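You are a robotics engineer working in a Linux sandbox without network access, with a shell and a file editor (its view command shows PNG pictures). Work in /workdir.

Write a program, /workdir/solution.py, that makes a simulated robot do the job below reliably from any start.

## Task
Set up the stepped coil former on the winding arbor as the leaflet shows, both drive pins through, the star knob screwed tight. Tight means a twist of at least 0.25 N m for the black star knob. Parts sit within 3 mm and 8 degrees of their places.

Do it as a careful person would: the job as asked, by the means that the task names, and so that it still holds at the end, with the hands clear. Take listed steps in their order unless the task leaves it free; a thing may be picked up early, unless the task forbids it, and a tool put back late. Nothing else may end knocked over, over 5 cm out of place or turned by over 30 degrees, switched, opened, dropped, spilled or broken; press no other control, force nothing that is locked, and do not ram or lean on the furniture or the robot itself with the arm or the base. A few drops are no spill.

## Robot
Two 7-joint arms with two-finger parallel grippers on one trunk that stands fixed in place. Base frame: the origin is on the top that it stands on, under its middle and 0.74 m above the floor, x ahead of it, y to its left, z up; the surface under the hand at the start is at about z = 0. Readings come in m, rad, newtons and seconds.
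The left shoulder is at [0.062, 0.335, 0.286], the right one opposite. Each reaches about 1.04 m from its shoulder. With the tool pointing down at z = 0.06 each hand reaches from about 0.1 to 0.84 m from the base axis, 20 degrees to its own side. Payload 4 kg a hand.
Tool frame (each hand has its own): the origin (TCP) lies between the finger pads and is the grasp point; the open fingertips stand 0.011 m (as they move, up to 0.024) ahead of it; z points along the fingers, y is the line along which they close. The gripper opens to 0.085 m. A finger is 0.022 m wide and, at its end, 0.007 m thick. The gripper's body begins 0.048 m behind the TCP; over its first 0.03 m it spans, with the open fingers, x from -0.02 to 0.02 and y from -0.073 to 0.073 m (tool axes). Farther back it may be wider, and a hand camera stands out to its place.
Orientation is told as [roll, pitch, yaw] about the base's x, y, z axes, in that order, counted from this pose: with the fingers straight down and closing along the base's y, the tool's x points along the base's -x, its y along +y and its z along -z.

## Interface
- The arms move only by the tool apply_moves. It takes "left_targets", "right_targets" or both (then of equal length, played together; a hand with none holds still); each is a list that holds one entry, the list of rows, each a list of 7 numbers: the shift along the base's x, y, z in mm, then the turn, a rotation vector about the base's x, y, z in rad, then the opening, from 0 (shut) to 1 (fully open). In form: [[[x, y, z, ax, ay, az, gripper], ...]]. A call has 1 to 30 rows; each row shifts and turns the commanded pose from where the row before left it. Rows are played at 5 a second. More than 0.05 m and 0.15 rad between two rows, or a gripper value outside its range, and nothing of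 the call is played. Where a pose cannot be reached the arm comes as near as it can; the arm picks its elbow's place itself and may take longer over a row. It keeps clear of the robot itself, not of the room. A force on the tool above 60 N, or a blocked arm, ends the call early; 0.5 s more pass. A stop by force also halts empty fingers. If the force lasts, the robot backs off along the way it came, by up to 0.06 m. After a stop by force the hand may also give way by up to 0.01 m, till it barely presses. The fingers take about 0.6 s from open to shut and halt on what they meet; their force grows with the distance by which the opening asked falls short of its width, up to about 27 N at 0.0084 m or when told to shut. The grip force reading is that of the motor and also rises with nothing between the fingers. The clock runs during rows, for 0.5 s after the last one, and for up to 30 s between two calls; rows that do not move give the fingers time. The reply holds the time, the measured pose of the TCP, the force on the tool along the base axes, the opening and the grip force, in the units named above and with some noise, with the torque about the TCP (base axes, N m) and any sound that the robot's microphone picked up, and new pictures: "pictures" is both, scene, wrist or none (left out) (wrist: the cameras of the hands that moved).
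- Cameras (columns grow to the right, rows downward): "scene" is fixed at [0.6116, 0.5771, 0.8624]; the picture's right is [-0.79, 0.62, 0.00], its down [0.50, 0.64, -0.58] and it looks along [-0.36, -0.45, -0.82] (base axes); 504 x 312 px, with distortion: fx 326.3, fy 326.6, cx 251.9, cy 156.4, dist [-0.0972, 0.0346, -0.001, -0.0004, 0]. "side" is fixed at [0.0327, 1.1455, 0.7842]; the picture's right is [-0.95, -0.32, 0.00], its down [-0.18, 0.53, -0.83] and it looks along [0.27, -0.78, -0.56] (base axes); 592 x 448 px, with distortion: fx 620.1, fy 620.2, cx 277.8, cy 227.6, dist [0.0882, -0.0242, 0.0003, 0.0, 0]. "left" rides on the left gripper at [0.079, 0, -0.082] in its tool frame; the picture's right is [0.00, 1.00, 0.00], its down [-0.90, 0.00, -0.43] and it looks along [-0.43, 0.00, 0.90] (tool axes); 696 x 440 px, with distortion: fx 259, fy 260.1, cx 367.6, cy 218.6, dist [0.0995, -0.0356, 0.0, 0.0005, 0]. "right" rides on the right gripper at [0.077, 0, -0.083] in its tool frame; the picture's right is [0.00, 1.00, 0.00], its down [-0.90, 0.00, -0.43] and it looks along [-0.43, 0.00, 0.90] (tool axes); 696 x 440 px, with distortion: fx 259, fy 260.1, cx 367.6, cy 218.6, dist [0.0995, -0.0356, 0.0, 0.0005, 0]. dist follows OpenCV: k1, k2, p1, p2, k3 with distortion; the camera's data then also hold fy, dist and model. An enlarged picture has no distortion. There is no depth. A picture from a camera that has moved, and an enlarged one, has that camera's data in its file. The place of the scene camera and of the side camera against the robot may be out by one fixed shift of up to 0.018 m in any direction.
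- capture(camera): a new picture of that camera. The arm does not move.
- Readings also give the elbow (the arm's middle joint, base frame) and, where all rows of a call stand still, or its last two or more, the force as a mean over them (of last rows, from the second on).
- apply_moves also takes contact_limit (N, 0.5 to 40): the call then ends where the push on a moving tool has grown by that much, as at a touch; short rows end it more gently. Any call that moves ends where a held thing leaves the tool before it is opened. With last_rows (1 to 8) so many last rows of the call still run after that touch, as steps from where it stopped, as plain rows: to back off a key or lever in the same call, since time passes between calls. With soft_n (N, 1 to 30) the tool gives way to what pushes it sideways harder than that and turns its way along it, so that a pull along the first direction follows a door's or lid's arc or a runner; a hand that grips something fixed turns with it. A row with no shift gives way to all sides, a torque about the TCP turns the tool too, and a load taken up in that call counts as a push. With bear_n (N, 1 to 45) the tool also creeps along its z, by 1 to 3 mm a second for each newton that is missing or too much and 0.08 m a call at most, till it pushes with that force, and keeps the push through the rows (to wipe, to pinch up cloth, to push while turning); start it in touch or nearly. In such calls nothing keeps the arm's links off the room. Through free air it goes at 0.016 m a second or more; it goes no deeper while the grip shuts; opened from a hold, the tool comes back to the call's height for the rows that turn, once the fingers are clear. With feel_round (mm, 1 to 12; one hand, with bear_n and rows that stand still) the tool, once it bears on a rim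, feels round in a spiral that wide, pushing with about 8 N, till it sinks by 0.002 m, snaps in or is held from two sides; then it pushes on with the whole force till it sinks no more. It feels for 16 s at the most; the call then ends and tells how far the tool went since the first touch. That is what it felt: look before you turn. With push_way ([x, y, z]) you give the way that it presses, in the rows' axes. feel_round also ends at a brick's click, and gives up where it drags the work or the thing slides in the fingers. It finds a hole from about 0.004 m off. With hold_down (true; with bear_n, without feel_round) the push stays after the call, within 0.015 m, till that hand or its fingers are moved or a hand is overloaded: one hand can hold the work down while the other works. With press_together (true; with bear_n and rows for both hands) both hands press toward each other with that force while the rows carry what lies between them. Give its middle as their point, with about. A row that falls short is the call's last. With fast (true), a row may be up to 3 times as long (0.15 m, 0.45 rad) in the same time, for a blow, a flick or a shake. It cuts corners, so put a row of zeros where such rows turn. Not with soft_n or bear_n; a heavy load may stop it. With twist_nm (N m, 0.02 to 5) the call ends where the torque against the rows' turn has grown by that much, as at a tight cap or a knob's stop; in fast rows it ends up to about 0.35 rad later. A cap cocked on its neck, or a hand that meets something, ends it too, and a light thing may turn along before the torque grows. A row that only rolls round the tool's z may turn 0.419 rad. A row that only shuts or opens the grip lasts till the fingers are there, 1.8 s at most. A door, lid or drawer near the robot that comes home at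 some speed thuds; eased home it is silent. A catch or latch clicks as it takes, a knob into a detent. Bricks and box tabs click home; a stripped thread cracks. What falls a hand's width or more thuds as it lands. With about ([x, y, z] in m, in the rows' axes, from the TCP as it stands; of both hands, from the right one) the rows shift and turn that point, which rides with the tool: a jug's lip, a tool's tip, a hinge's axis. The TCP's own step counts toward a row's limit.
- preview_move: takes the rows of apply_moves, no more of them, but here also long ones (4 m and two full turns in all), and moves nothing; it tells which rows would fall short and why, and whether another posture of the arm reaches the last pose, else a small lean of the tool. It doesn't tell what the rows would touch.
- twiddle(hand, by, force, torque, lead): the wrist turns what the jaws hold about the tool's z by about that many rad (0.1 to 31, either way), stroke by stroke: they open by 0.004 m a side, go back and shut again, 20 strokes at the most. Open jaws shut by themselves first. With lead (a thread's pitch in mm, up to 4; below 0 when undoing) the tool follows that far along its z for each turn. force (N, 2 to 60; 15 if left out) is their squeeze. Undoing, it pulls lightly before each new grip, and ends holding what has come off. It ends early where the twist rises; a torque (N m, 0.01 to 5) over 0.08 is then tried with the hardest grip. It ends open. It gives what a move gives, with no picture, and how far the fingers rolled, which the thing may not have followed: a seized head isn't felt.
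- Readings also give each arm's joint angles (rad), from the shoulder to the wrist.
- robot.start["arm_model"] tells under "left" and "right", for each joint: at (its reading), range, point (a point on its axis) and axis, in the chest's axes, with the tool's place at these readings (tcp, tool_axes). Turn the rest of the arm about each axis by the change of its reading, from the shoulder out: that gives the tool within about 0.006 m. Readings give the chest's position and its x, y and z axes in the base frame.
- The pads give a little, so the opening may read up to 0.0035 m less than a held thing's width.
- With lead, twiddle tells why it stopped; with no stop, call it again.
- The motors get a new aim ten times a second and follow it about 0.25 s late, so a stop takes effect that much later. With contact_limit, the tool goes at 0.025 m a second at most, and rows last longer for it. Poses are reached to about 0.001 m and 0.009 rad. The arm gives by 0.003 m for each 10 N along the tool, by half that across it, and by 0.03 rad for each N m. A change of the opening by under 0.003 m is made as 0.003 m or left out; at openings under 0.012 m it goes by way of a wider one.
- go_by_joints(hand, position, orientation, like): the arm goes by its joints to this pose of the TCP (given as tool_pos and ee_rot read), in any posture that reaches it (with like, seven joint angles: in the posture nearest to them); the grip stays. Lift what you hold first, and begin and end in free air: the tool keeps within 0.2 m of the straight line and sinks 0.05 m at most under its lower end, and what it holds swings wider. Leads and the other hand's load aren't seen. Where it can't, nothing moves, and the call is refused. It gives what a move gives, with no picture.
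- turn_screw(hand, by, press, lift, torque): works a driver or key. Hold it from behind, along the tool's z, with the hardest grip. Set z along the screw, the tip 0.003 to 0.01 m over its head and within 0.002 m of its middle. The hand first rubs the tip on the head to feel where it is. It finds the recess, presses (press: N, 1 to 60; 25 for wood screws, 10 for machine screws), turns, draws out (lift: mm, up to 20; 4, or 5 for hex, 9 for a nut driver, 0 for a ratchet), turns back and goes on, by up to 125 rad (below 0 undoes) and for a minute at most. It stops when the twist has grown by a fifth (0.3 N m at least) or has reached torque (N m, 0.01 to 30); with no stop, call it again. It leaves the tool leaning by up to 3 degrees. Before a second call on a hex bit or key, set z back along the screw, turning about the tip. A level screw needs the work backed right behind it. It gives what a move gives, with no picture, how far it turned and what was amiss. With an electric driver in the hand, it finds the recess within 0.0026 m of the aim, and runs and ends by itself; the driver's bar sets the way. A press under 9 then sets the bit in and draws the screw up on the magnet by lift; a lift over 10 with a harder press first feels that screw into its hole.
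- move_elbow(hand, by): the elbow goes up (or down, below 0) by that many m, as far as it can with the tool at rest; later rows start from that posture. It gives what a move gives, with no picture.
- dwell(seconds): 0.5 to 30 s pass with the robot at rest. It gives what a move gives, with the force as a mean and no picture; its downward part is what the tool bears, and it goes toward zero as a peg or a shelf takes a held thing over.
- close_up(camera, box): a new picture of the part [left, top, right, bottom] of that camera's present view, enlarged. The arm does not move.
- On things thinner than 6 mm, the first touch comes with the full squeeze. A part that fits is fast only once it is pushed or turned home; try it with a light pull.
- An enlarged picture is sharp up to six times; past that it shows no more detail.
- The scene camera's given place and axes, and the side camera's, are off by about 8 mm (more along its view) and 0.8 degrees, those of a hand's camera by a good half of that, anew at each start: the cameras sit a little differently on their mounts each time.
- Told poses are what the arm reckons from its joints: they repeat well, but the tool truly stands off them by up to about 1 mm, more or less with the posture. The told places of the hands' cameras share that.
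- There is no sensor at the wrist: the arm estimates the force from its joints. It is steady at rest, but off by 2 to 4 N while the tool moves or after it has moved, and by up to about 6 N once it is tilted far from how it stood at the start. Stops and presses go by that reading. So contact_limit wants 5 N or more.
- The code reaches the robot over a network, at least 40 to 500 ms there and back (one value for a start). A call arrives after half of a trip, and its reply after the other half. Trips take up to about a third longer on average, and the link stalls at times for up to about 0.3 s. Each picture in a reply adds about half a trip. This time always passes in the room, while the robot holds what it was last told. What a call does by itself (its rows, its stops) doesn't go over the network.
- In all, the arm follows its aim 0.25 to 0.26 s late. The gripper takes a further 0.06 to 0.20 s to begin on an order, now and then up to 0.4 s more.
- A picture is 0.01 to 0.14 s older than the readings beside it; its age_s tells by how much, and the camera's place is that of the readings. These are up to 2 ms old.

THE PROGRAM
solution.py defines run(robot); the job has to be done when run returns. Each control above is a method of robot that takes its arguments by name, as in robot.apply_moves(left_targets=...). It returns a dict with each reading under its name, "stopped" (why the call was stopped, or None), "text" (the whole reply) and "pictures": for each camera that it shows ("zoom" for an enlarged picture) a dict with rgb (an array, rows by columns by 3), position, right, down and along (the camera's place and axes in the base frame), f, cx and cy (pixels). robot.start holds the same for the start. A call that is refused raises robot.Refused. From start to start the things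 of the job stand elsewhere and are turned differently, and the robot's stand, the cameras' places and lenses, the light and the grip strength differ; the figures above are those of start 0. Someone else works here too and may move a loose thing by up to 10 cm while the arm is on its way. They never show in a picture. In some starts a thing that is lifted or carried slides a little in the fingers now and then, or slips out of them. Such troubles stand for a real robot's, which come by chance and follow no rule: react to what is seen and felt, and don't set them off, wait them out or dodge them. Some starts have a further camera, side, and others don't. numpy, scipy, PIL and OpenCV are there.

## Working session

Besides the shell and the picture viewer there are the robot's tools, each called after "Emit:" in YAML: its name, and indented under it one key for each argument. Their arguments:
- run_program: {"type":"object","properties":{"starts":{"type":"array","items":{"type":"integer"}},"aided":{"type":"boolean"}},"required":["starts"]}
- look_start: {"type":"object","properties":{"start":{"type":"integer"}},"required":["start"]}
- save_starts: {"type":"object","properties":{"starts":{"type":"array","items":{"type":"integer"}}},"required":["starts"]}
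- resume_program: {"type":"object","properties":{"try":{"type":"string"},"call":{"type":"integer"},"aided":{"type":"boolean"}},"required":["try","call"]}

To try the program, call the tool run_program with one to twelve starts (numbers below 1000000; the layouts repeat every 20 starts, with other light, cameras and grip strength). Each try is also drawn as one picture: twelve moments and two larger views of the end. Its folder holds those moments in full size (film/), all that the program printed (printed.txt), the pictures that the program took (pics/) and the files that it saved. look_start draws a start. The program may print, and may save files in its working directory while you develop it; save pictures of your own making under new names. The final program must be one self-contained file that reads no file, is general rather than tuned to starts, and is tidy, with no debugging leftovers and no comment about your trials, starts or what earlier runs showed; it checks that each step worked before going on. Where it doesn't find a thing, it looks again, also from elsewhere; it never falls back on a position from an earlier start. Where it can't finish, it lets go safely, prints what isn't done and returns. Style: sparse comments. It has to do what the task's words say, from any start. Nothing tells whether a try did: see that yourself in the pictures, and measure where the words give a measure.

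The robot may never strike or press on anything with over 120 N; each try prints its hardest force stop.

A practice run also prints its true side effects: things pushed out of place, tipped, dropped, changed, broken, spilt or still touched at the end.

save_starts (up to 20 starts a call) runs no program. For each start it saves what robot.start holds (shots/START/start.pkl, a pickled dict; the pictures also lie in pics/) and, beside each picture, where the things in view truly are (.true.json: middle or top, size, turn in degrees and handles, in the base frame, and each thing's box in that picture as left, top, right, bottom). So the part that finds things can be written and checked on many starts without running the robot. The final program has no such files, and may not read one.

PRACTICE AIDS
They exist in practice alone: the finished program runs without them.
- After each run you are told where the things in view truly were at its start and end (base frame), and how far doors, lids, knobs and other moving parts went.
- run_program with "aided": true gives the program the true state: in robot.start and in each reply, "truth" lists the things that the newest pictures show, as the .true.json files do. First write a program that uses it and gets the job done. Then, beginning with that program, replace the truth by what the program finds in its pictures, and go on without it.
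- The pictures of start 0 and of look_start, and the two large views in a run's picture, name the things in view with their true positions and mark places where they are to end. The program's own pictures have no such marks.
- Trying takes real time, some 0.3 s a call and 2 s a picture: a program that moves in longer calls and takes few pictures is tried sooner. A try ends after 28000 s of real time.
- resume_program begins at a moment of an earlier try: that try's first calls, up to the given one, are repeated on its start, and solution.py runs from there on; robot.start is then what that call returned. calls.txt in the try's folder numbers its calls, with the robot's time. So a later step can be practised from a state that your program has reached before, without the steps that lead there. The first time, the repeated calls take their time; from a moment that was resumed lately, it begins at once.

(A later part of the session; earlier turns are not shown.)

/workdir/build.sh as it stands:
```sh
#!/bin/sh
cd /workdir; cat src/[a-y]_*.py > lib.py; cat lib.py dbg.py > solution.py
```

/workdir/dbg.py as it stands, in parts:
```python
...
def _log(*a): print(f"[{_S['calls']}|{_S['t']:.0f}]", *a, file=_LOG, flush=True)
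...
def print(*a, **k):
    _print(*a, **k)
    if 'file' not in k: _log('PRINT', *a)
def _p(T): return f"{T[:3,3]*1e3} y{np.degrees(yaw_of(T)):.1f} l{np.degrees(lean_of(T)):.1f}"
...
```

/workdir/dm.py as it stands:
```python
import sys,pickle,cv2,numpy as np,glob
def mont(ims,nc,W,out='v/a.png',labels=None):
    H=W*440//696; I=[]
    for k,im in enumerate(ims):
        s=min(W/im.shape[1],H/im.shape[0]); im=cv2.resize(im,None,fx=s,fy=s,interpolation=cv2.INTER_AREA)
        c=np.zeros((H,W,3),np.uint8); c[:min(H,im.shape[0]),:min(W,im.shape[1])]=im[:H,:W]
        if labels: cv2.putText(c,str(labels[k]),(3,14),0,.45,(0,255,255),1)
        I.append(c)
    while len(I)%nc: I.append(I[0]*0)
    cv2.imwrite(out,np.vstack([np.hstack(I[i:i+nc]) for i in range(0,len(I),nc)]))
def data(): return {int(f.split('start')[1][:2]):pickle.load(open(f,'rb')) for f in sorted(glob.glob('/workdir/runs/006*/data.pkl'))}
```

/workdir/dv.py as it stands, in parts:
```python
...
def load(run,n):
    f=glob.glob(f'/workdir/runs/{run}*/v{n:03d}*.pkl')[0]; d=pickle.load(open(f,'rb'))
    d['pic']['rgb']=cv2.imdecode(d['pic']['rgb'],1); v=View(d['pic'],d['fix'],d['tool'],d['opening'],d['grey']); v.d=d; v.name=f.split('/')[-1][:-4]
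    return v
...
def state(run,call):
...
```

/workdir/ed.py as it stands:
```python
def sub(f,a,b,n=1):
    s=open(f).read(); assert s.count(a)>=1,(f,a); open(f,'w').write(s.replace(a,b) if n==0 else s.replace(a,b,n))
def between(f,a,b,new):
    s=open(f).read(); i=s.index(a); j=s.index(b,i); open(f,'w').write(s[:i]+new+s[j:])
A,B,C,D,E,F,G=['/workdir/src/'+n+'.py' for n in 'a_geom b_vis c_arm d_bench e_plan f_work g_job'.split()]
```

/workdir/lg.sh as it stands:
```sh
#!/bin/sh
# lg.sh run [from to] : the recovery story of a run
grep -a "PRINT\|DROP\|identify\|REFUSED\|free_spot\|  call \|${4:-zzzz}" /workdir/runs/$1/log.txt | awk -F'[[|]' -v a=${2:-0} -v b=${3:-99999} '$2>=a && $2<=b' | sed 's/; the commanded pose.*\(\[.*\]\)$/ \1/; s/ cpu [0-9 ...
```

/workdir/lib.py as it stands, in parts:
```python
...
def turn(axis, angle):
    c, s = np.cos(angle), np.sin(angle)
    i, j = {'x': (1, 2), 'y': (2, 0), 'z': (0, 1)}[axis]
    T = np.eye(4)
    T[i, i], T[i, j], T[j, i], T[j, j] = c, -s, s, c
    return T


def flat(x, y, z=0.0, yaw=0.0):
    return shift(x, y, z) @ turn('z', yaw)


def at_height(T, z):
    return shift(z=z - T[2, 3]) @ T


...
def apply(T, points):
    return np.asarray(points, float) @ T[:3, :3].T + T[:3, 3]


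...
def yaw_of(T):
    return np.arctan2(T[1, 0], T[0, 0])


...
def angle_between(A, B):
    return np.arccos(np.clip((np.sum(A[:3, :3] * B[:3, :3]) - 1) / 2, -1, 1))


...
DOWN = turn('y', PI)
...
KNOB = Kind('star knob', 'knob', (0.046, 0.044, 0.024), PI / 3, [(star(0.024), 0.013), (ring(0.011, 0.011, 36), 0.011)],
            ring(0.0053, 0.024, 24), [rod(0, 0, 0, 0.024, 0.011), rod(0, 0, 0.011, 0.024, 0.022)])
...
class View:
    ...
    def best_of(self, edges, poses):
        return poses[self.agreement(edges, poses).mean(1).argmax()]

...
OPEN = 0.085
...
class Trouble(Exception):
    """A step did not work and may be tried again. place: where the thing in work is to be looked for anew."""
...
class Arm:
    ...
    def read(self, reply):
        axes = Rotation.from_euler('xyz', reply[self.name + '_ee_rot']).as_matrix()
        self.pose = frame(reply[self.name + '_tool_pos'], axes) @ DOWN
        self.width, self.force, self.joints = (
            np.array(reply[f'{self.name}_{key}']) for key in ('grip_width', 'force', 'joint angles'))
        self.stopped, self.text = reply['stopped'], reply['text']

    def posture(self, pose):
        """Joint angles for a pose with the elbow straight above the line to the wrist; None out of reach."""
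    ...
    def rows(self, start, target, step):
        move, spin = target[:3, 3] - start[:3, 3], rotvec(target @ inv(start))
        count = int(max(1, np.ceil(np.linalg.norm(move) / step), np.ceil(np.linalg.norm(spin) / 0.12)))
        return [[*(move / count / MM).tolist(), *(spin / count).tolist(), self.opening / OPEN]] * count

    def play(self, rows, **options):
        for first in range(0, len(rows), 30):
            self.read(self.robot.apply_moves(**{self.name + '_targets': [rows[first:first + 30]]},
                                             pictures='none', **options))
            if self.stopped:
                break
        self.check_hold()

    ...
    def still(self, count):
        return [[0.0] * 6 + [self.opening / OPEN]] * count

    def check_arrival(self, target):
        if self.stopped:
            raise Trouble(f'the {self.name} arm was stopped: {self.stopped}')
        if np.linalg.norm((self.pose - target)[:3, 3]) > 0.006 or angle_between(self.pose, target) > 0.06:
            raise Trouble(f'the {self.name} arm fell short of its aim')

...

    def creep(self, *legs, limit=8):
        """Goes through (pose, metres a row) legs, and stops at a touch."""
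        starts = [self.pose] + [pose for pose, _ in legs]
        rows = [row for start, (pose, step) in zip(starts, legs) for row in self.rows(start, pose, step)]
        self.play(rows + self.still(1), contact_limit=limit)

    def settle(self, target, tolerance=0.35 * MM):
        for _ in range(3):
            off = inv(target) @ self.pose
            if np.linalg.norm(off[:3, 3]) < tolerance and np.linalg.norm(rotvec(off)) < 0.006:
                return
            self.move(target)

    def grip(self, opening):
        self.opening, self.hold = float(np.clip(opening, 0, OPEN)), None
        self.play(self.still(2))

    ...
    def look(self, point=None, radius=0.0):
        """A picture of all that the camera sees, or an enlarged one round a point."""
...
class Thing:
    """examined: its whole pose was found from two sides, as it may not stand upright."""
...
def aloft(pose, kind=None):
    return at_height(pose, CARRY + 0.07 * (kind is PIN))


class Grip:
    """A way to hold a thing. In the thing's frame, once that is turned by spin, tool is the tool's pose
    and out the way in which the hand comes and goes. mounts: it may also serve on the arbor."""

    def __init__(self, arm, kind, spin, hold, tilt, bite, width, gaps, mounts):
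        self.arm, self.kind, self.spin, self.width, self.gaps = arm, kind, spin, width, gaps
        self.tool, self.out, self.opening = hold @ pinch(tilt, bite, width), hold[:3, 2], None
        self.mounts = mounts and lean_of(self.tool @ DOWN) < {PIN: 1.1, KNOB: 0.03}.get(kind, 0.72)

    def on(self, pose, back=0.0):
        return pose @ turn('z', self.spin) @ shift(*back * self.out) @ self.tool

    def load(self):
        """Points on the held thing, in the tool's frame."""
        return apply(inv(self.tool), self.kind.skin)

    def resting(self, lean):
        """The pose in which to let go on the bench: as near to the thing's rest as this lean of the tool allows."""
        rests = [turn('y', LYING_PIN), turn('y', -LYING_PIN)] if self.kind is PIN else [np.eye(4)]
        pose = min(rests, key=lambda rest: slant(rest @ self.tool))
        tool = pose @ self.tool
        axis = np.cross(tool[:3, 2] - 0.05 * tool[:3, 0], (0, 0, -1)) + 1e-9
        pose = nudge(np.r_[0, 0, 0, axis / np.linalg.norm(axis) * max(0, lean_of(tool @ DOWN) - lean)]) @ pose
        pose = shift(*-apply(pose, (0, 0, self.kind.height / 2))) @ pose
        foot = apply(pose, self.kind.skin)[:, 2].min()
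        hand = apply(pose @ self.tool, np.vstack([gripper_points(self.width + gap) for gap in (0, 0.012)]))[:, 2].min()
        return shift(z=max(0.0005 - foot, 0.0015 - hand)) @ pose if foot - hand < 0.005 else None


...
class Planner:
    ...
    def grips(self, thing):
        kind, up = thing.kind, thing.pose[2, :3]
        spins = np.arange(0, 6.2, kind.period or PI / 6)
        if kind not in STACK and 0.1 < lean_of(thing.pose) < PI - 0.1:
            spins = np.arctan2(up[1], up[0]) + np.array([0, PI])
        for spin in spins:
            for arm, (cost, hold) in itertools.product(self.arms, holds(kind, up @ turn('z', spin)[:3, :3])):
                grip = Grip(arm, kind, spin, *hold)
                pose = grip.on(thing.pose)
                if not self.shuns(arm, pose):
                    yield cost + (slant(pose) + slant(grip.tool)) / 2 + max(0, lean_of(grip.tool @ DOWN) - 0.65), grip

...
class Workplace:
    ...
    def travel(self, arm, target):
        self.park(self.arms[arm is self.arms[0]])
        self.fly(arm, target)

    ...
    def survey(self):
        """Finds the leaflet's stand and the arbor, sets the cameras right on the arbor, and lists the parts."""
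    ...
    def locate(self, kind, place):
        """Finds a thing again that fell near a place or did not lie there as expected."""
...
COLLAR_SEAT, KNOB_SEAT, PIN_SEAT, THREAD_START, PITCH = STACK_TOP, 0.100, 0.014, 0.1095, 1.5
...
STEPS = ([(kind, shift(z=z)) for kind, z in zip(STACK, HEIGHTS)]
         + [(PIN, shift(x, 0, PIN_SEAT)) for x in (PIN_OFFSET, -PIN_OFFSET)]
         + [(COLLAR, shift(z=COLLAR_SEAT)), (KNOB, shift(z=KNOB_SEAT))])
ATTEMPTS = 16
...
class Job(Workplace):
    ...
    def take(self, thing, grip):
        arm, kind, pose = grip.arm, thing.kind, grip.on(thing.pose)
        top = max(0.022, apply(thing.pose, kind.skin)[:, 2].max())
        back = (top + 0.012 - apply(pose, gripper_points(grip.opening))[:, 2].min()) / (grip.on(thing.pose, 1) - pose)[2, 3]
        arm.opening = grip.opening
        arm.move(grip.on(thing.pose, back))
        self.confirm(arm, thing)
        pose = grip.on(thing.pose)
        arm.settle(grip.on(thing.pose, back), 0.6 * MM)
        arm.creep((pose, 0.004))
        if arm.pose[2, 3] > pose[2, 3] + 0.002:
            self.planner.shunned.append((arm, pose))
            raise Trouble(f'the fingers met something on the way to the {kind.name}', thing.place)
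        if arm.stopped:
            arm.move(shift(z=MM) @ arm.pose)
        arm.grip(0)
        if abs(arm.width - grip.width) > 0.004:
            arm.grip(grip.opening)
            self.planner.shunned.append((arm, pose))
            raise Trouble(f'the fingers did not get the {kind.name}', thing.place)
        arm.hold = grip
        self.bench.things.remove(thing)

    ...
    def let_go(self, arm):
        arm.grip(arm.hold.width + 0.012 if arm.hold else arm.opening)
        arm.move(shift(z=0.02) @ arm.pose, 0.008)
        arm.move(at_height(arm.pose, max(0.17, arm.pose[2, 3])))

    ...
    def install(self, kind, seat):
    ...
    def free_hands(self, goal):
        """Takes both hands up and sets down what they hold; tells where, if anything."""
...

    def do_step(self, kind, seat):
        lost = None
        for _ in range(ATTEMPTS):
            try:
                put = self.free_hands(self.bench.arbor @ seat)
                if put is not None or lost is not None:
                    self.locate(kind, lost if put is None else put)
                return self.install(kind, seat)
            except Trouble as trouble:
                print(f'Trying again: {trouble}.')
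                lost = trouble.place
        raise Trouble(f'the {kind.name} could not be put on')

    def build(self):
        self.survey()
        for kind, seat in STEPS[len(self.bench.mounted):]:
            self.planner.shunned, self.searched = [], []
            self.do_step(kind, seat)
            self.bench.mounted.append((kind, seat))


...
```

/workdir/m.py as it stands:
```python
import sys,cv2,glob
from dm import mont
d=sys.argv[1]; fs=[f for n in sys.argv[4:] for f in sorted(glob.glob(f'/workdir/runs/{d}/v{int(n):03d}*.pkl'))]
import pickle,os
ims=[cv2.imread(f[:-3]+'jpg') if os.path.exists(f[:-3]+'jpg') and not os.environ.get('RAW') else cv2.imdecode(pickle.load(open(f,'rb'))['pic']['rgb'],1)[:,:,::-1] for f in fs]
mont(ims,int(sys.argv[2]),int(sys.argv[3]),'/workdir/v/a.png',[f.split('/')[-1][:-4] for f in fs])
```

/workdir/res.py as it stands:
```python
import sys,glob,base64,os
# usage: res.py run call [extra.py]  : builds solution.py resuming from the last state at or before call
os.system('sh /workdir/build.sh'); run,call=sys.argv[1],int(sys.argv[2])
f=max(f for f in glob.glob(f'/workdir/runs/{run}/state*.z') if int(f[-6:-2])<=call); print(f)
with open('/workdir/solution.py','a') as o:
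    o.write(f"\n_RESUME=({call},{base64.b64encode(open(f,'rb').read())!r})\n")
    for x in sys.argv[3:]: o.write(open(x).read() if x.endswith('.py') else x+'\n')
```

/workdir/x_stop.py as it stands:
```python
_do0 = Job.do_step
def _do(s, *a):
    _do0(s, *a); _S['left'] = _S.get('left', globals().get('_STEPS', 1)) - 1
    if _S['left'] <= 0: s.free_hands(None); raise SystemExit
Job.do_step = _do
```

Emit:
resume_program:
  try: "027_start119"
  call: 157
  aided: true

```text
start 119: the program ran to its end; ended at 616 s after 70 calls; force stops 0; side effects: none; picture: runs/028_start119/film.png
truly, at the start (base frame, m): large cheek plate middle [0.245, 0.139, 0.019], turned -93.0 degrees; large former block middle [0.508, -0.438, 0.007], turned -152.0 degrees; large cheek plate middle [0.341, 0.279, 0.019], turned -93.0 degrees; medium former block middle [0.086, -0.115, 0.007], turned -63.0 degrees; medium cheek plate middle [0.251, 0.283, 0.019], turned -93.0 degrees; small former block middle [0.156, -0.401, 0.007], turned -88.0 degrees; small cheek plate middle [0.335, 0.135, 0.019], turned -93.0 degrees; red-headed drive pin middle [0.401, -0.213, 0.046], turned -90.0 degrees; red-headed drive pin middle [0.4, -0.257, 0.046], turned -90.0 degrees; brass collar middle [0.249, -0.211, 0.008], turned 127.0 degrees; black star knob middle [0.319, -0.35, 0.012], turned -138.0 degrees; coil former leaflet middle [0.606, -0.082, 0.133], turned -88.0 degrees; winding arbor middle [0.32, -0.06, 0.058], turned -90.0 degrees; ribbed plywood board middle [0.293, 0.209, 0.008], turned -93.0 degrees; small blue-ended wire reel middle [0.645, 0.37, 0.031], turned -90.0 degrees
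truly, at the end (base frame, m): large cheek plate middle [0.32, -0.06, 0.044], turned 90.0 degrees; large former block middle [0.32, -0.06, 0.034], turned -89.0 degrees; large cheek plate middle [0.32, -0.06, 0.025], turned -90.0 degrees; medium former block middle [0.086, -0.115, 0.007], turned -63.0 degrees; medium cheek plate middle [0.251, 0.283, 0.019], turned -93.0 degrees; small former block middle [0.156, -0.401, 0.007], turned -88.0 degrees; small cheek plate middle [0.335, 0.135, 0.019], turned -93.0 degrees; red-headed drive pin middle [0.401, -0.213, 0.046], turned -90.0 degrees; red-headed drive pin middle [0.4, -0.257, 0.046], turned -90.0 degrees; brass collar middle [0.249, -0.211, 0.008], turned 127.0 degrees; black star knob middle [0.319, -0.35, 0.012], turned -138.0 degrees; winding arbor middle [0.32, -0.06, 0.058], turned -90.0 degrees; coil former leaflet middle [0.606, -0.082, 0.133], turned -88.0 degrees; ribbed plywood board middle [0.293, 0.209, 0.008], turned -93.0 degrees
Trying again: the large cheek plate had to be pushed clear.
Trying again: the fingers did not get the large cheek plate.
Trying again: the right arm fell short of its aim.
```

```bash
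cd /workdir; sh lg.sh 028_start119 0 999 "plan \|look\|fit \|creep\|shove\|notice" | head -50; python m.py 028_start119 3 600 1 2 3 4 5 6
```

```text
[158|0] shove left [370.3 36. 25.9] y-75.0 l180.0 by [-137.2 -36.8 0. ]
[163|454] creep left off [-0.1 0.1 -0.4] F [1.1 0.2 0.2] None
[164|459] call apply_moves stopped in row 18 (left hand): the force on the tool changed by as much as was asked []
[164|459] creep left off [81.1 22. -0.4] F [ 1.4 0.9 -1.6] stopped in row 18 (left hand): the force on the tool changed by as much as was asked; the commanded pose now lies on the row's line, as far along as th
[165|460] Trying again: the large cheek plate had to be pushed clear.
[169|468] look v001_locate left
[169|468] notice lpl(247,13,0|0.9) mbl(87,-116,0|1.2) mpl(252,282,16|1.1) sbl(156,-400,0|1.1) spl(336,134,16|0.9) dpi(400,-257,4|0.7) dpi(400,-213,4|0.7) bco(249,-210,0|1.0) skn(318,-348,0|0.7)
[172|472] look v002 left
[175|482] look v003 left
[175|482] identify large cheek plate [249. 14. 5.] [0.0, np.float64(0.01)] ['v002', 'v003'] ('[247. 12.7 0. ] y14.8 l0.0', 'err [ 0. -0.3 -0.5] -0.2 tilt 0')
[175|482] plan large cheek plate [247. 12.7 0. ] y14.8 l0.0 right spin 3.1 tilt 0.00 tip [15. 0. 1.] w 56.0 gap 20 mounts True
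[179|511] look v004_approach right
[179|511] notice lpl(247,13,0|inf) mbl(87,-116,0|1.2) mpl(252,282,16|1.1) sbl(156,-400,0|1.1) spl(336,134,16|0.9) dpi(400,-257,4|0.7) dpi(400,-213,4|0.7) bco(249,-210,0|1.0) skn(318,-348,0|0.7)
[179|511] plan large cheek plate [247. 12.7 0. ] y14.8 l0.0 right spin 3.1 tilt 0.00 tip [15. 0. 1.] w 56.0 gap 20 mounts True
[183|518] look v005_confirm right
[183|518] fit confirm large cheek plate 0.94 d [ 0.1 1.2 -0.1] [-0.1 -0.1 -0.1] -> [246.9 13.8 -0.1] y14.7 l0.1 err [-0.1 0.8 -0.6] -0.3 tilt 0
[187|524] creep right off [-0.4 0.5 0.9] F [-0.7 -1.9 -0.5] None
[189|529] Trying again: the fingers did not get the large cheek plate.
[190|533] Trying again: the right arm fell short of its aim.
[190|533] plan large cheek plate [246.9 13.9 0. ] y14.7 l0.1 left spin 3.1 tilt -0.00 tip [15. 0. 1.] w 56.0 gap 20 mounts True
[194|563] look v006_approach left
[194|563] notice lpl(247,14,0|inf) mbl(87,-116,0|1.2) mpl(252,282,16|1.1) sbl(156,-400,0|1.1) spl(336,134,16|0.9) dpi(400,-257,4|0.7) dpi(400,-213,4|0.7) bco(249,-210,0|1.0) skn(318,-348,0|0.7)
[194|563] plan large cheek plate [246.9 13.9 0. ] y14.7 l0.1 left spin 3.1 tilt -0.00 tip [15. 0. 1.] w 56.0 gap 20 mounts True
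[198|571] look v007_confirm left
[198|571] fit confirm large cheek plate 0.91 d [-0.4 -0.9 0.2] [0. 0. 0.] -> [246.7 12.8 0.2] y14.8 l0.0 err [-0.3 -0.2 -0.3] -0.2 tilt 0
[202|577] creep left off [-0. -0.2 -0.3] F [ 2.2 3.3 -0.2] None
[204|581] creep left off [-0.3 0.1 -0.3] F [1.4 0.2 0. ] None
[208|592] look v008_sight_arbor left
[209|592] look v009_check_load left
[209|592] fit fit_in_hand large cheek plate 0.97 d [-0.4 -0.6 0.5] [ 0.1 -0.2 0.3] -> [319.8 -5.1 134.5] y90.2 l0.3 err [ 0.8 -0.2 -0. ] 0.2 tilt 0
[209|592] fit sight_arbor winding arbor 0.78 d [-1.1 -0.5 0. ] [0. 0. 0.] -> [320.7 -60.7 0. ] y90.0 l0.0 err [ 0.7 -0.7 -0.5] -0.0 tilt 0
[212|595] look v010_check_load left
[212|595] fit fit_in_hand large cheek plate 0.96 d [ 0.1 0. -0.1] [-0.1 0. 0. ] -> [320.8 -60.8 119.2] y90.1 l0.2 err [ 0.8 -0.8 -0.3] 0.1 tilt 0
[217|601] creep left off [-0.7 0.2 -0.7] F [0.3 1.2 1.5] None
[218|602] creep left off [ 0.8 -0.3 0.2] F [ 1.3 0.6 -0.2] None
[219|604] creep left off [-0.7 0.1 -0.4] F [ 0.1 -0.7 -0.8] None
[220|606] creep left off [ 0.2 0.5 -0.7] F [ 0.9 -0.4 -1.9] None
[221|608] creep left off [-0.1 0.3 0.5] F [1.7 2.6 0.2] None
[226|614] look v011_is_seated left
[226|614] fit is_seated large cheek plate 0.91 d [0.1 0. 0.1] [-0.3 -0. -0.2] -> [320.7 -60.5 41.1] y89.8 l0.3 err [ 0.7 -0.5 -0.4] -0.2 tilt 0
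```

View /workdir/v/a.png

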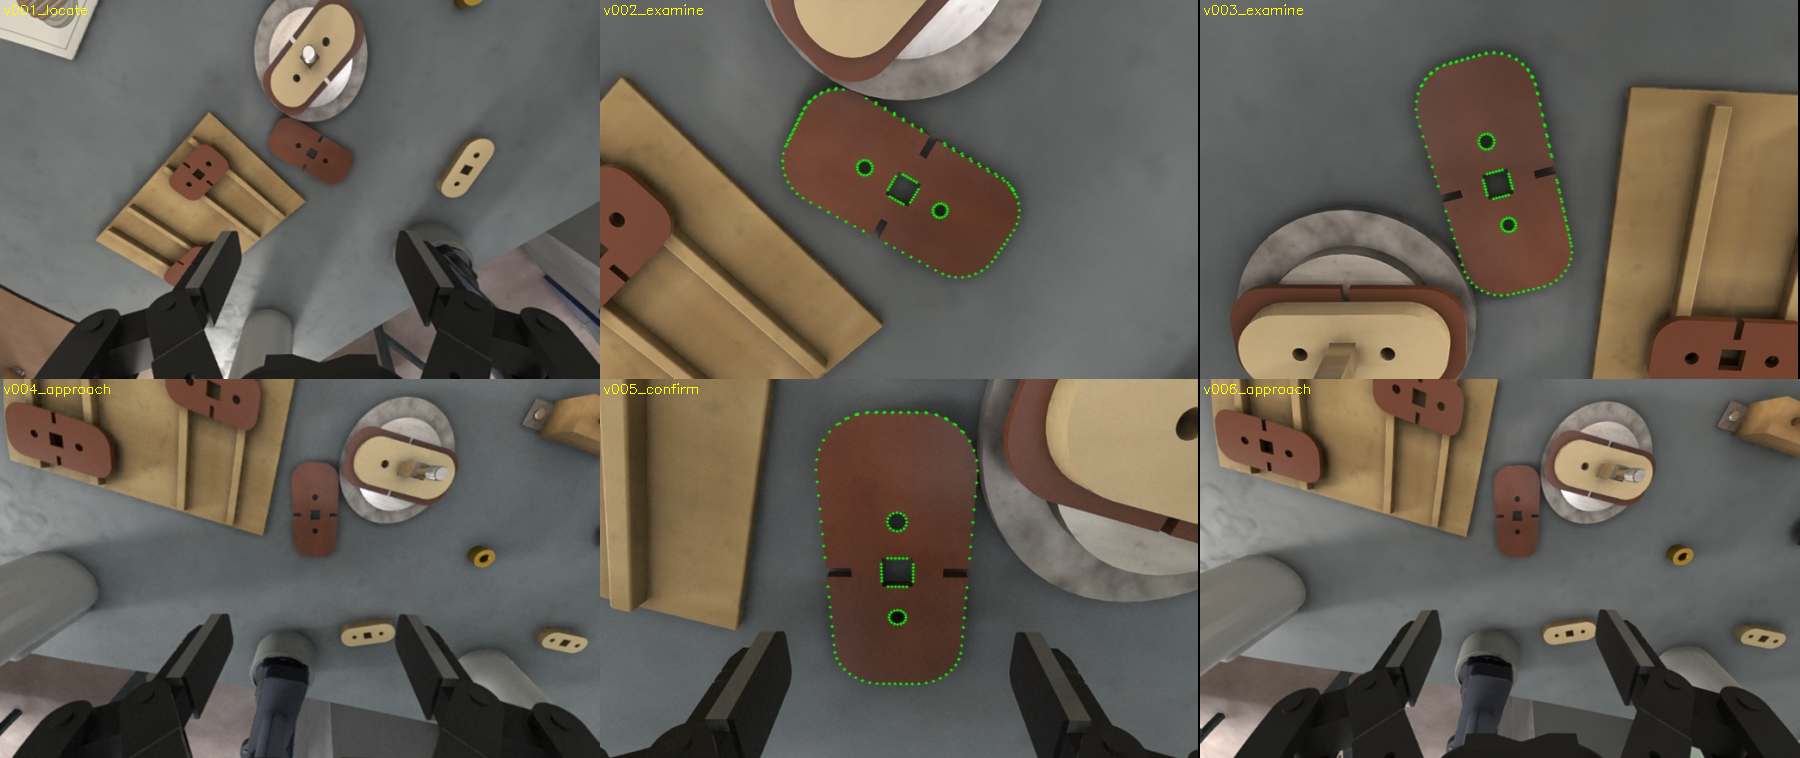

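```bash
cd /workdir; ls runs/028_start119 | head -30; grep -a -n "" runs/028_start119/calls.txt | sed -n '182,193p' | cut -c1-400; python - <<'EOF'
from dv import *
v=load('028_start119',5); job=state('028_start119',185); a=job.arms[0]
print(v.tool[:3,3], a.posture(v.tool), a.posture(aloft(v.tool)))
p=at_height(v.tool,0.017); print(a.posture(p))
EOF
```

```text
calls.txt
film
film.png
log.txt
pics
printed.txt
solution.py
state0158.z
state0166.z
state0175.z
state0190.z
v001_locate.pkl
v002_examine.jpg
v002_examine.pkl
v003_examine.jpg
v003_examine.pkl
v004_approach.pkl
v005_confirm.jpg
v005_confirm.pkl
v006_approach.pkl
v007_confirm.jpg
v007_confirm.pkl
v008_sight_arbor.jpg
v008_sight_arbor.pkl
v009_check_load.jpg
v009_check_load.pkl
v010_check_load.jpg
v010_check_load.pkl
v011_is_seated.jpg
v011_is_seated.pkl
182:182 518.4 s apply_moves
183:183 518.5 s close_up
184:184 519.8 s apply_moves
185:185 520.9 s apply_moves
186:186 522.0 s apply_moves
187:187 524.3 s apply_moves
188:188 526.4 s apply_moves
189:189 528.6 s apply_moves
190:190 532.7 s apply_moves
191:191 550.3 s go_by_joints
192:192 562.0 s go_by_joints
193:193 563.1 s apply_moves
[0.23 0.01 0.05] [ 1.1   0.59  0.    2.06 -0.01  0.49 -0.83] [ 1.1   0.28  0.    1.86 -0.01  1.   -0.83]
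[ 1.1   0.66  0.    2.08 -0.01  0.4  -0.82]
```

```bash
cd /workdir; cat >> dbg.py <<'EOF'
_grip, _arrive = Arm.grip, Arm.check_arrival
def _gr(s, o):
    _grip(s, o)
    if o == 0: _log('  shut', s.name, f'{s.width*1e3:.1f}', s.pose[:3, 3] * 1e3, s.force, s.stopped)
def _ar(s, target):
    try: _arrive(s, target)
    except Trouble: _log('  SHORT', (s.pose - target)[:3, 3] * 1e3, f'{angle_between(s.pose, target):.3f}', _p(target), s.joints.round(2).tolist(), s.posture(target), s.text[:200].replace('\n', ' | ')); raise
Arm.grip, Arm.check_arrival = _gr, _ar
EOF
python res.py 028_start119 175 x_stop.py
```

```text
/workdir/runs/028_start119/state0175.z
```

Emit:
resume_program:
  try: "028_start119"
  call: 175
  aided: true

```text
start 119: the program ran to its end; ended at 555 s after 35 calls; force stops 0; side effects: none; picture: runs/029_start119/film.png
truly, at the start (base frame, m): large cheek plate middle [0.245, 0.139, 0.019], turned -93.0 degrees; large former block middle [0.508, -0.438, 0.007], turned -152.0 degrees; large cheek plate middle [0.341, 0.279, 0.019], turned -93.0 degrees; medium former block middle [0.086, -0.115, 0.007], turned -63.0 degrees; medium cheek plate middle [0.251, 0.283, 0.019], turned -93.0 degrees; small former block middle [0.156, -0.401, 0.007], turned -88.0 degrees; small cheek plate middle [0.335, 0.135, 0.019], turned -93.0 degrees; red-headed drive pin middle [0.401, -0.213, 0.046], turned -90.0 degrees; red-headed drive pin middle [0.4, -0.257, 0.046], turned -90.0 degrees; brass collar middle [0.249, -0.211, 0.008], turned 127.0 degrees; black star knob middle [0.319, -0.35, 0.012], turned -138.0 degrees; coil former leaflet middle [0.606, -0.082, 0.133], turned -88.0 degrees; winding arbor middle [0.32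, -0.06, 0.058], turned -90.0 degrees; ribbed plywood board middle [0.293, 0.209, 0.008], turned -93.0 degrees; small blue-ended wire reel middle [0.645, 0.37, 0.031], turned -90.0 degrees
truly, at the end (base frame, m): large cheek plate middle [0.32, -0.06, 0.044], turned -90.0 degrees; large former block middle [0.32, -0.06, 0.034], turned -90.0 degrees; large cheek plate middle [0.32, -0.06, 0.025], turned -90.0 degrees; medium former block middle [0.086, -0.115, 0.007], turned -63.0 degrees; medium cheek plate middle [0.251, 0.283, 0.019], turned -93.0 degrees; small former block middle [0.156, -0.401, 0.007], turned -88.0 degrees; small cheek plate middle [0.335, 0.135, 0.019], turned -93.0 degrees; red-headed drive pin middle [0.401, -0.213, 0.046], turned -90.0 degrees; red-headed drive pin middle [0.4, -0.257, 0.046], turned -90.0 degrees; brass collar middle [0.249, -0.211, 0.008], turned 127.0 degrees; black star knob middle [0.319, -0.35, 0.012], turned -138.0 degrees; winding arbor middle [0.32, -0.06, 0.058], turned -90.0 degrees; coil former leaflet middle [0.606, -0.082, 0.133], turned -88.0 degrees; ribbed plywood board middle [0.293, 0.209, 0.008], turned -93.0 degrees
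```

```bash
cd /workdir; sh lg.sh 029_start119 0 200 "plan \|fit \|creep\|shut\|SHORT" | head -20; python m.py 028_start119 2 700 6 7; ls runs/028_start119/film runs/028_start119/pics | head -40
```

```text
[176|0] plan large cheek plate [247. 12.7 0. ] y14.8 l0.0 right spin 3.1 tilt 0.00 tip [15. 0. 1.] w 56.0 gap 20 mounts True
[180|507] plan large cheek plate [247. 12.7 0. ] y14.8 l0.0 right spin 3.1 tilt 0.00 tip [15. 0. 1.] w 56.0 gap 20 mounts True
[184|515] fit confirm large cheek plate 0.92 d [-0.1 0.9 0.1] [-0. -0.1 -0.1] -> [246.7 13.6 0.1] y14.7 l0.1 err [-0.3 0.6 -0.4] -0.3 tilt 0
[185|517] creep right off [ 0.4 -0.5 0.2] F [-1.2 -0.1 0.5] None
[186|519] shut right 56.0 [232.4 9.6 21.9] [-0.7 -0.7 -0.7] None
[187|520] creep right off [ 0.1 0.4 -0.4] F [-1.3 -1. -1.8] None
[192|530] fit fit_in_hand large cheek plate 0.94 d [ 1.2 -0.1 -0.7] [-0.2 0.1 0.3] -> [ 319.6 -115.2 134.6] y-89.4 l0.1 err [-0.4 -0.2 0.1] -0.4 tilt 0
[192|530] fit sight_arbor winding arbor 0.88 d [-0.3 0.1 0.2] [0. 0. 0.] -> [320.1 -59.8 0.2] y90.0 l0.0 err [ 0.1 0.2 -0.3] -0.0 tilt 0
[195|534] fit fit_in_hand large cheek plate 0.90 d [ 0.1 -0. -0.1] [ 0. -0. 0.] -> [320.6 -59.4 120.7] y-90.0 l0.2 err [ 0.6 -0.4 0.2] 0.0 tilt 0
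[200|540] creep right off [ 0.2 -0.2 0.2] F [-0.7 -0.4 -1.6] None
runs/028_start119/film:
00_0s.png
01_20s.png
02_47s.png
03_64s.png
04_106s.png
05_125s.png
06_179s.png
07_243s.png
08_352s.png
09_415s.png
10_529s.png
11_616s.png

runs/028_start119/pics:
203_left.json
203_left.png
206_zoom.json
206_zoom.png
209_zoom.json
209_zoom.png
214_right.json
214_right.png
218_zoom.json
218_zoom.png
231_left.json
231_left.png
235_zoom.json
235_zoom.png
245_zoom.json
245_zoom.png
247_zoom.json
247_zoom.png
250_zoom.json
250_zoom.png
264_zoom.json
264_zoom.png
```

```bash
cd /workdir; python res.py 028_start119 187 "
def _test(robot):
    job = Job(robot); job.survey(); a, l = job.arms
    show = lambda w: print(w, a.pose[:3,3]*1e3, a.joints.round(2).tolist(), a.width, a.force, a.stopped, l.pose[:3,3]*1e3)
    show('start'); a.look(a.pose[:3,3], .06); a.grip(0); show('shut'); a.look(a.pose[:3,3], .06); a.grip(.076); show('open')
    try: a.move(aloft(a.pose), .012)
    except Trouble as t: print(t, a.text)
    show('up')
"
```

```text
/workdir/runs/028_start119/state0175.z
```

Emit:
resume_program:
  try: "028_start119"
  call: 187
  aided: true

```text
start 119: the program ran to its end; ended at 534 s after 6 calls; force stops 0; side effects: none; picture: runs/030_start119/film.png
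truly, at the start (base frame, m): large cheek plate middle [0.245, 0.139, 0.019], turned -93.0 degrees; large former block middle [0.508, -0.438, 0.007], turned -152.0 degrees; large cheek plate middle [0.341, 0.279, 0.019], turned -93.0 degrees; medium former block middle [0.086, -0.115, 0.007], turned -63.0 degrees; medium cheek plate middle [0.251, 0.283, 0.019], turned -93.0 degrees; small former block middle [0.156, -0.401, 0.007], turned -88.0 degrees; small cheek plate middle [0.335, 0.135, 0.019], turned -93.0 degrees; red-headed drive pin middle [0.401, -0.213, 0.046], turned -90.0 degrees; red-headed drive pin middle [0.4, -0.257, 0.046], turned -90.0 degrees; brass collar middle [0.249, -0.211, 0.008], turned 127.0 degrees; black star knob middle [0.319, -0.35, 0.012], turned -138.0 degrees; coil former leaflet middle [0.606, -0.082, 0.133], turned -88.0 degrees; winding arbor middle [0.32, -0.06, 0.058], turned -90.0 degrees; ribbed plywood board middle [0.293, 0.209, 0.008], turned -93.0 degrees; small blue-ended wire reel middle [0.645, 0.37, 0.031], turned -90.0 degrees
truly, at the end (base frame, m): large cheek plate middle [0.247, 0.013, 0.003], turned -165.0 degrees; large former block middle [0.32, -0.06, 0.034], turned -89.0 degrees; large cheek plate middle [0.32, -0.06, 0.025], turned -90.0 degrees; medium former block middle [0.086, -0.115, 0.007], turned -63.0 degrees; medium cheek plate middle [0.251, 0.283, 0.019], turned -93.0 degrees; small former block middle [0.156, -0.401, 0.007], turned -88.0 degrees; small cheek plate middle [0.335, 0.135, 0.019], turned -93.0 degrees; red-headed drive pin middle [0.401, -0.213, 0.046], turned -90.0 degrees; red-headed drive pin middle [0.4, -0.257, 0.046], turned -90.0 degrees; brass collar middle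 [0.249, -0.211, 0.008], turned 127.0 degrees; black star knob middle [0.319, -0.35, 0.012], turned -138.0 degrees; winding arbor middle [0.32, -0.06, 0.058], turned -90.0 degrees; ribbed plywood board middle [0.293, 0.209, 0.008], turned -93.0 degrees; coil former leaflet middle [0.606, -0.082, 0.133], turned -88.0 degrees
start [232.1  10.6  22.4] [1.1, 0.65, -0.01, 2.08, 0.02, 0.41, -0.86] 0.0759 [-0.7 -2.  -0.6] None [280.  579.4 449.7]
shut [232.8  13.9  28.7] [1.08, 0.64, -0.02, 2.07, 0.02, 0.42, -0.86] 0.0 [-2.3  0.8 12.7] None [280.  579.4 449.7]
open [232.6  14.   28.9] [1.08, 0.64, -0.02, 2.07, 0.02, 0.42, -0.86] 0.0759 [-0.1 -1.2 -0.2] None [280.  579.4 449.7]
the right arm fell short of its aim t: 534.2
left_tool_pos: [0.28, 0.5794, 0.4497]
left_ee_rot: [0.0, 0.002, 1.569]
left_force: [-0.3, -0.4, -2.0]
left_wrist_torque: [0.26, -0.02, -0.11]
left_grip_width: 0.0851
left_grip_force: 0.0
left_joint angles: [-0.827, 0.054, 0.028, 1.347, -0.002, 1.742, 2.428]
left_elbow: [0.072, 0.3512, 0.7061]
right_tool_pos: [0.2319, 0.0104, 0.2035]
right_ee_rot: [-0.003, -0.002, -2.883]
right_force: [-0.1, -0.1, -0.9]
right_wrist_torque: [-0.18, 0.08, 0.21]
right_grip_width: 0.0759
right_grip_force: 0.0
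right_joint angles: [1.07, 0.291, -0.035, 1.873, 0.007, 0.976, -0.848]
right_elbow: [0.123, -0.2269, 0.689]
right joints allow a turn about the tool's z of: [2.967, -5.236]
chest position: [-0.0001, -0.0, 0.2858]
chest axes: [[1.0, 0.0, 0.0], [0.0, 1.0, 0.0], [0.0, 0.0, 1.0]]
up [231.9  10.4 203.5] [1.07, 0.29, -0.04, 1.87, 0.01, 0.98, -0.85] 0.0759 [-0.1 -0.1 -0.9] None [280.  579.4 449.7]
```

```bash
cd /workdir; cat > /tmp/e6.py <<'EOF'
import sys; sys.path.insert(0,'/workdir')
from ed import *
between(C,"    def check_arrival","    def creep",'''    def is_at(self, target):
        return np.linalg.norm((self.pose - target)[:3, 3]) < 0.006 and angle_between(self.pose, target) < 0.06

    def check_arrival(self, target):
        if self.stopped:
            raise Trouble(f'the {self.name} arm was stopped: {self.stopped}')
        if not self.is_at(target):
            raise Trouble(f'the {self.name} arm fell short of its aim')

    def move(self, target, step=0.025):
        for _ in range(2):
            self.play(self.rows(self.pose, target, step) + self.still(1))
            if self.stopped or self.is_at(target):
                break
        self.check_arrival(target)

''')
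sub(E,'''and out the way in which the hand comes and goes. mounts: it may also serve on the arbor."""''','''and out the way in which the hand comes and goes. mounts: it may also serve on the arbor.
    sink: how much deeper a shallow grip is aimed, so that the fingertips bear on what is under them."""''')
sub(E,"hold[:3, 2], None\n","hold[:3, 2], None\n        self.sink = 0.0012 if bite < 0.004 else 0.0\n")
sub(G,"""        pose = grip.on(thing.pose)
        arm.settle(""","""        pose = grip.on(thing.pose, -grip.sink)
        arm.settle(""")
sub(G,"if arm.pose[2, 3] > pose[2, 3] + 0.002:\n            self.planner","if arm.pose[2, 3] > pose[2, 3] + 0.002 + grip.sink:\n            self.planner")
between(G,"    def do_step","    def build",'''    def do_step(self, kind, seat):
        lost = None
        for _ in range(ATTEMPTS):
            try:
                put = self.free_hands(self.bench.arbor @ seat)
                place, lost = lost if put is None else put, None
                if place is not None:
                    self.locate(kind, place)
                return self.install(kind, seat)
            except (Trouble, self.robot.Refused) as trouble:
                print(f'Trying again: {trouble}.')
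                if getattr(trouble, 'place', None) is not None:
                    lost = trouble.place
        raise Trouble(f'the {kind.name} could not be put on')

''')
sub(G,"    except Trouble as trouble:\n        print(f'Not done","    except (Trouble, robot.Refused) as trouble:\n        print(f'Not done")
sub(G,"    except Trouble as trouble:\n        print(f'The hands","    except (Trouble, robot.Refused) as trouble:\n        print(f'The hands")
EOF
python /tmp/e6.py; tail -3 runs/027_start100/calls.txt; grep -a "twiddle\|STEP star" runs/027_start100/log.txt | tail -6 | cut -c1-200; python res.py 027_start100 433 "
def _test(robot):
    job = Job(robot); job.survey(); b = job.bench; b.mounted = list(STEPS[:10]); b.things = []
    a = job.arms[0]
    def knob():
        a.look(apply(b.arbor, (0, 0, .12)), .05); return [(t['yaw'], np.round(t['centre'], 4).tolist()) for t in _S['truth'] if 'knob' in t['name'] or 'arbor' in t['name']]
    job.travel(a, flat(*b.arbor[:2, 3], .21, -1.57) @ DOWN); a.grip(OPEN); print(knob())
    t = next(t for t in _S['truth'] if 'knob' in t['name'])
    th = Thing(KNOB, flat(*b.arbor[:2, 3], KNOB_SEAT), np.inf, True); v = a.look(th.place, .05)
    th.pose = v.best_of(KNOB.edges, np.array([th.pose @ turn('z', x) for x in np.arange(0, 1.05, .02)])); b.things = [th]
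    g = min((c for c in job.planner.grips(th) if c[1].arm is a and c[1].mounts), key=lambda c: c[0] + angle_between(c[1].on(th.pose), a.pose))[1]; g.opening = g.width + .02
    a.move(aloft(g.on(th.pose))); job.take(th, g)
    for tq in (.2, .26, .3, .34):
        job.twiddle(a, .3, tq); print(tq, a.stopped, a.text.split('chest axes')[1][55:].replace('\n', ' | '), knob())
    job.let_go(a)
"
```

```text
431 931.1 s close_up
432 933.0 s apply_moves
433 944.0 s go_by_joints
[420|872]   twiddle 3.002 2 [320.4  90.4 133. ] [0.222, 0.449, -0.677, 2.054, 0.389, 0.759, 1.134] [0.7, 2.2, -0.2]
[422|888]   twiddle 3.002 2 [319.9  89.6 132.6] [0.23, 0.449, -0.674, 2.056, 0.394, 0.757, 1.122] [1.4, 2.2, 0.8]
[424|910]   call twiddle the twist at the wrist rose to the torque asked for []
[424|910]   twiddle 1.606 3 [320.   90.2 131.7] [0.644, 0.356, -0.112, 2.086, 0.047, 0.684, -0.635] [0.7, 2.9, -0.2]
[426|926]   call twiddle the twist at the wrist rose to the torque asked for []
[426|926]   twiddle 0.192 2 [320.4  90.2 132.2] [0.735, 0.356, 0.005, 2.077, -0.021, 0.7, -1.026] [-0.2, 1.9, 1.2]
/workdir/runs/027_start100/state0372.z
```

Emit:
resume_program:
  try: "027_start100"
  call: 433
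  aided: true

```text
start 100: the program ran to its end; ended at 1018 s after 24 calls; force stops 0; side effects: none; picture: runs/031_start100/film.png
truly, at the start (base frame, m): large cheek plate middle [0.272, 0.289, 0.019], turned -98.0 degrees; large former block middle [0.396, -0.366, 0.007], turned 13.0 degrees; large cheek plate middle [0.382, 0.419, 0.019], turned -98.0 degrees; medium former block middle [0.459, 0.095, 0.007], turned 86.0 degrees; medium cheek plate middle [0.293, 0.432, 0.019], turned -98.0 degrees; small former block middle [0.098, -0.048, 0.007], turned 48.0 degrees; small cheek plate middle [0.361, 0.276, 0.019], turned -98.0 degrees; red-headed drive pin middle [0.4, -0.063, 0.046], turned -90.0 degrees; red-headed drive pin middle [0.4, -0.107, 0.046], turned -90.0 degrees; brass collar middle [0.18, 0.191, 0.008], turned 162.0 degrees; black star knob middle [0.074, -0.204, 0.012], turned 130.0 degrees; winding arbor middle [0.32, 0.09, 0.058], turned -90.0 degrees; coil former leaflet middle [0.608, 0.044, 0.133], turned -95.0 degrees; small black-ended wire reel middle [0.66, 0.62, 0.04], turned -90.0 degrees; small blue-ended wire reel middle [0.645, 0.52, 0.031], turned -90.0 degrees; ribbed plywood board middle [0.327, 0.354, 0.008], turned -98.0 degrees
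truly, at the end (base frame, m): large cheek plate middle [0.32, 0.09, 0.024], turned -90.0 degrees; large former block middle [0.32, 0.09, 0.034], turned 90.0 degrees; large cheek plate middle [0.32, 0.09, 0.043], turned 91.0 degrees; medium former block middle [0.32, 0.09, 0.053], turned 91.0 degrees; medium cheek plate middle [0.32, 0.09, 0.062], turned 90.0 degrees; small former block middle [0.32, 0.09, 0.072], turned -89.0 degrees; small cheek plate middle [0.32, 0.09, 0.081], turned -89.0 degrees; red-headed drive pin middle [0.32, 0.111, 0.056], turned -120.0 degrees; red-headed drive pin middle [0.32, 0.069, 0.056], turned -29.0 degrees; brass collar middle [0.32, 0.089, 0.092], turned 163.0 degrees; black star knob middle [0.32, 0.09, 0.112], turned -21.0 degrees; winding arbor middle [0.32, 0.09, 0.058], turned -90.0 degrees; coil former leaflet middle [0.608, 0.044, 0.133], turned -95.0 degrees; ribbed plywood board middle [0.327, 0.354, 0.008], turned -98.0 degrees
[(2.0, [0.32, 0.09, 0.112]), (-90.0, [0.32, 0.09, 0.058])]
0.2 the twist at the wrist rose to the torque asked for ingers rolled: 0.017 | strokes: 2 | stopped: the twist at the wrist rose to the torque asked for [(-12.0, [0.32, 0.09, 0.112]), (-90.0, [0.32, 0.09, 0.058])]
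0.26 the twist at the wrist rose to the torque asked for ingers rolled: 0.017 | strokes: 2 | stopped: the twist at the wrist rose to the torque asked for [(-14.0, [0.32, 0.09, 0.112]), (-90.0, [0.32, 0.09, 0.058])]
0.3 the twist at the wrist rose to the torque asked for ingers rolled: 0.017 | strokes: 2 | stopped: the twist at the wrist rose to the torque asked for [(-21.0, [0.32, 0.09, 0.112]), (-90.0, [0.32, 0.09, 0.058])]
0.34 the twist at the wrist rose to the torque asked for ingers rolled: 0.105 | strokes: 2 | stopped: the twist at the wrist rose to the torque asked for [(-21.0, [0.32, 0.09, 0.112]), (-90.0, [0.32, 0.09, 0.058])]
```

```bash
cd /workdir; cat > x_tq.py <<'EOF'
def _test(robot):
    job = Job(robot); job.survey(); b = job.bench; b.mounted = list(STEPS[:10]); b.things = []
    a = job.arms[0]
    def knob():
        v = a.look(apply(b.arbor, (0, 0, .12)), .05)
        return [t['yaw'] for t in _S['truth'] if 'knob' in t['name'] or 'arbor' in t['name']]
    job.travel(a, flat(*b.arbor[:2, 3], .21, -1.57) @ DOWN); a.grip(OPEN); print('before', knob())
    th = Thing(KNOB, flat(*b.arbor[:2, 3], KNOB_SEAT), np.inf, True); v = a.look(th.place, .05)
    th.pose = v.best_of(KNOB.edges, np.array([th.pose @ turn('z', x) for x in np.arange(0, 1.05, .02)])); b.things = [th]
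    g = min((c for c in job.planner.grips(th) if c[1].arm is a and c[1].mounts), key=lambda c: c[0] + angle_between(c[1].on(th.pose), a.pose))[1]; g.opening = g.width + .02
    a.move(aloft(g.on(th.pose)))
    r = robot.dwell(seconds=1); print('free', r['right_wrist_torque'])
    job.take(th, g); a.hold = None
    r = robot.dwell(seconds=1); print('gripped', knob(), r['right_wrist_torque'], r['right_grip_width'], r['right_grip_force'])
    for i in range(_N):
        r = robot.apply_moves(right_targets=[[[0, 0, 0, 0, 0, -_ST, 0]] + [[0] * 7] * 3], pictures='none'); a.read(r)
        print(i, f'{np.degrees(yaw_of(a.pose)):.1f}', knob(), r['right_wrist_torque'], r['right_grip_width'])
        if abs(r['right_wrist_torque'][2]) > .5: break
    a.grip(.06); job.let_go(a); print('after', knob())
_N, _ST = 24, .03
EOF
python res.py 027_start100 433 x_tq.py
```

```text
/workdir/runs/027_start100/state0372.z
```

Emit:
resume_program:
  try: "027_start100"
  call: 433
  aided: true

```text
start 100: the program ran to its end; ended at 984 s after 33 calls; force stops 0; side effects: none; picture: runs/032_start100/film.png
truly, at the start (base frame, m): large cheek plate middle [0.272, 0.289, 0.019], turned -98.0 degrees; large former block middle [0.396, -0.366, 0.007], turned 13.0 degrees; large cheek plate middle [0.382, 0.419, 0.019], turned -98.0 degrees; medium former block middle [0.459, 0.095, 0.007], turned 86.0 degrees; medium cheek plate middle [0.293, 0.432, 0.019], turned -98.0 degrees; small former block middle [0.098, -0.048, 0.007], turned 48.0 degrees; small cheek plate middle [0.361, 0.276, 0.019], turned -98.0 degrees; red-headed drive pin middle [0.4, -0.063, 0.046], turned -90.0 degrees; red-headed drive pin middle [0.4, -0.107, 0.046], turned -90.0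 degrees; brass collar middle [0.18, 0.191, 0.008], turned 162.0 degrees; black star knob middle [0.074, -0.204, 0.012], turned 130.0 degrees; winding arbor middle [0.32, 0.09, 0.058], turned -90.0 degrees; coil former leaflet middle [0.608, 0.044, 0.133], turned -95.0 degrees; small black-ended wire reel middle [0.66, 0.62, 0.04], turned -90.0 degrees; small blue-ended wire reel middle [0.645, 0.52, 0.031], turned -90.0 degrees; ribbed plywood board middle [0.327, 0.354, 0.008], turned -98.0 degrees
truly, at the end (base frame, m): large cheek plate middle [0.32, 0.09, 0.024], turned -90.0 degrees; large former block middle [0.32, 0.09, 0.034], turned 90.0 degrees; large cheek plate middle [0.32, 0.09, 0.043], turned 91.0 degrees; medium former block middle [0.32, 0.09, 0.053], turned 91.0 degrees; medium cheek plate middle [0.32, 0.09, 0.062], turned 90.0 degrees; small former block middle [0.32, 0.09, 0.072], turned -89.0 degrees; small cheek plate middle [0.32, 0.09, 0.081], turned -90.0 degrees; red-headed drive pin middle [0.32, 0.111, 0.056], turned -120.0 degrees; brass collar middle [0.32, 0.089, 0.092], turned 163.0 degrees; black star knob middle [0.32, 0.09, 0.112], turned -6.0 degrees; winding arbor middle [0.32, 0.09, 0.058], turned -90.0 degrees; coil former leaflet middle [0.608, 0.044, 0.133], turned -95.0 degrees; ribbed plywood board middle [0.327, 0.354, 0.008], turned -98.0 degrees
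before [2.0, -90.0]
free [-0.26, 0.15, 0.04]
gripped [3.0, -90.0] [-0.43, 0.26, 0.06] 0.044 33.2
0 61.3 [1.0, -90.0] [-0.44, 0.17, 0.08] 0.044
1 59.6 [0.0, -90.0] [-0.25, 0.26, -0.21] 0.044
2 58.0 [-1.0, -90.0] [-0.35, 0.04, -0.18] 0.044
3 56.2 [-3.0, -90.0] [0.04, 0.38, 0.45] 0.044
4 54.7 [-4.0, -90.0] [-0.42, 0.12, 0.0] 0.044
5 52.7 [-6.0, -90.0] [0.0, 0.46, 0.58] 0.044
after [-6.0, -90.0]
```

```bash
cd /workdir; python - <<'EOF'
from ed import *
f='/workdir/x_tq.py'
between(f,"    for i in range(_N)","    a.grip(.06)","""    rec = []
    for i in range(_N):
        r = robot.apply_moves(right_targets=[[[0, 0, 0, 0, 0, -_ST, 0]] + [[0] * 7] * 2], pictures='none'); a.read(r)
        k = knob() if i % 4 == 3 else None; rec.append(r['right_wrist_torque'][2])
        if k: print(i, f'{np.degrees(yaw_of(a.pose)):.1f}', k, rec[-4:], f'{np.mean(rec[-4:]):.2f}', r['right_grip_width'])
        if k and abs(k[1] + 90) > 3: break
""")
sub(f,"24, .03","100, .015")
EOF
python res.py 027_start100 433 x_tq.py
```

```text
/workdir/runs/027_start100/state0372.z
```

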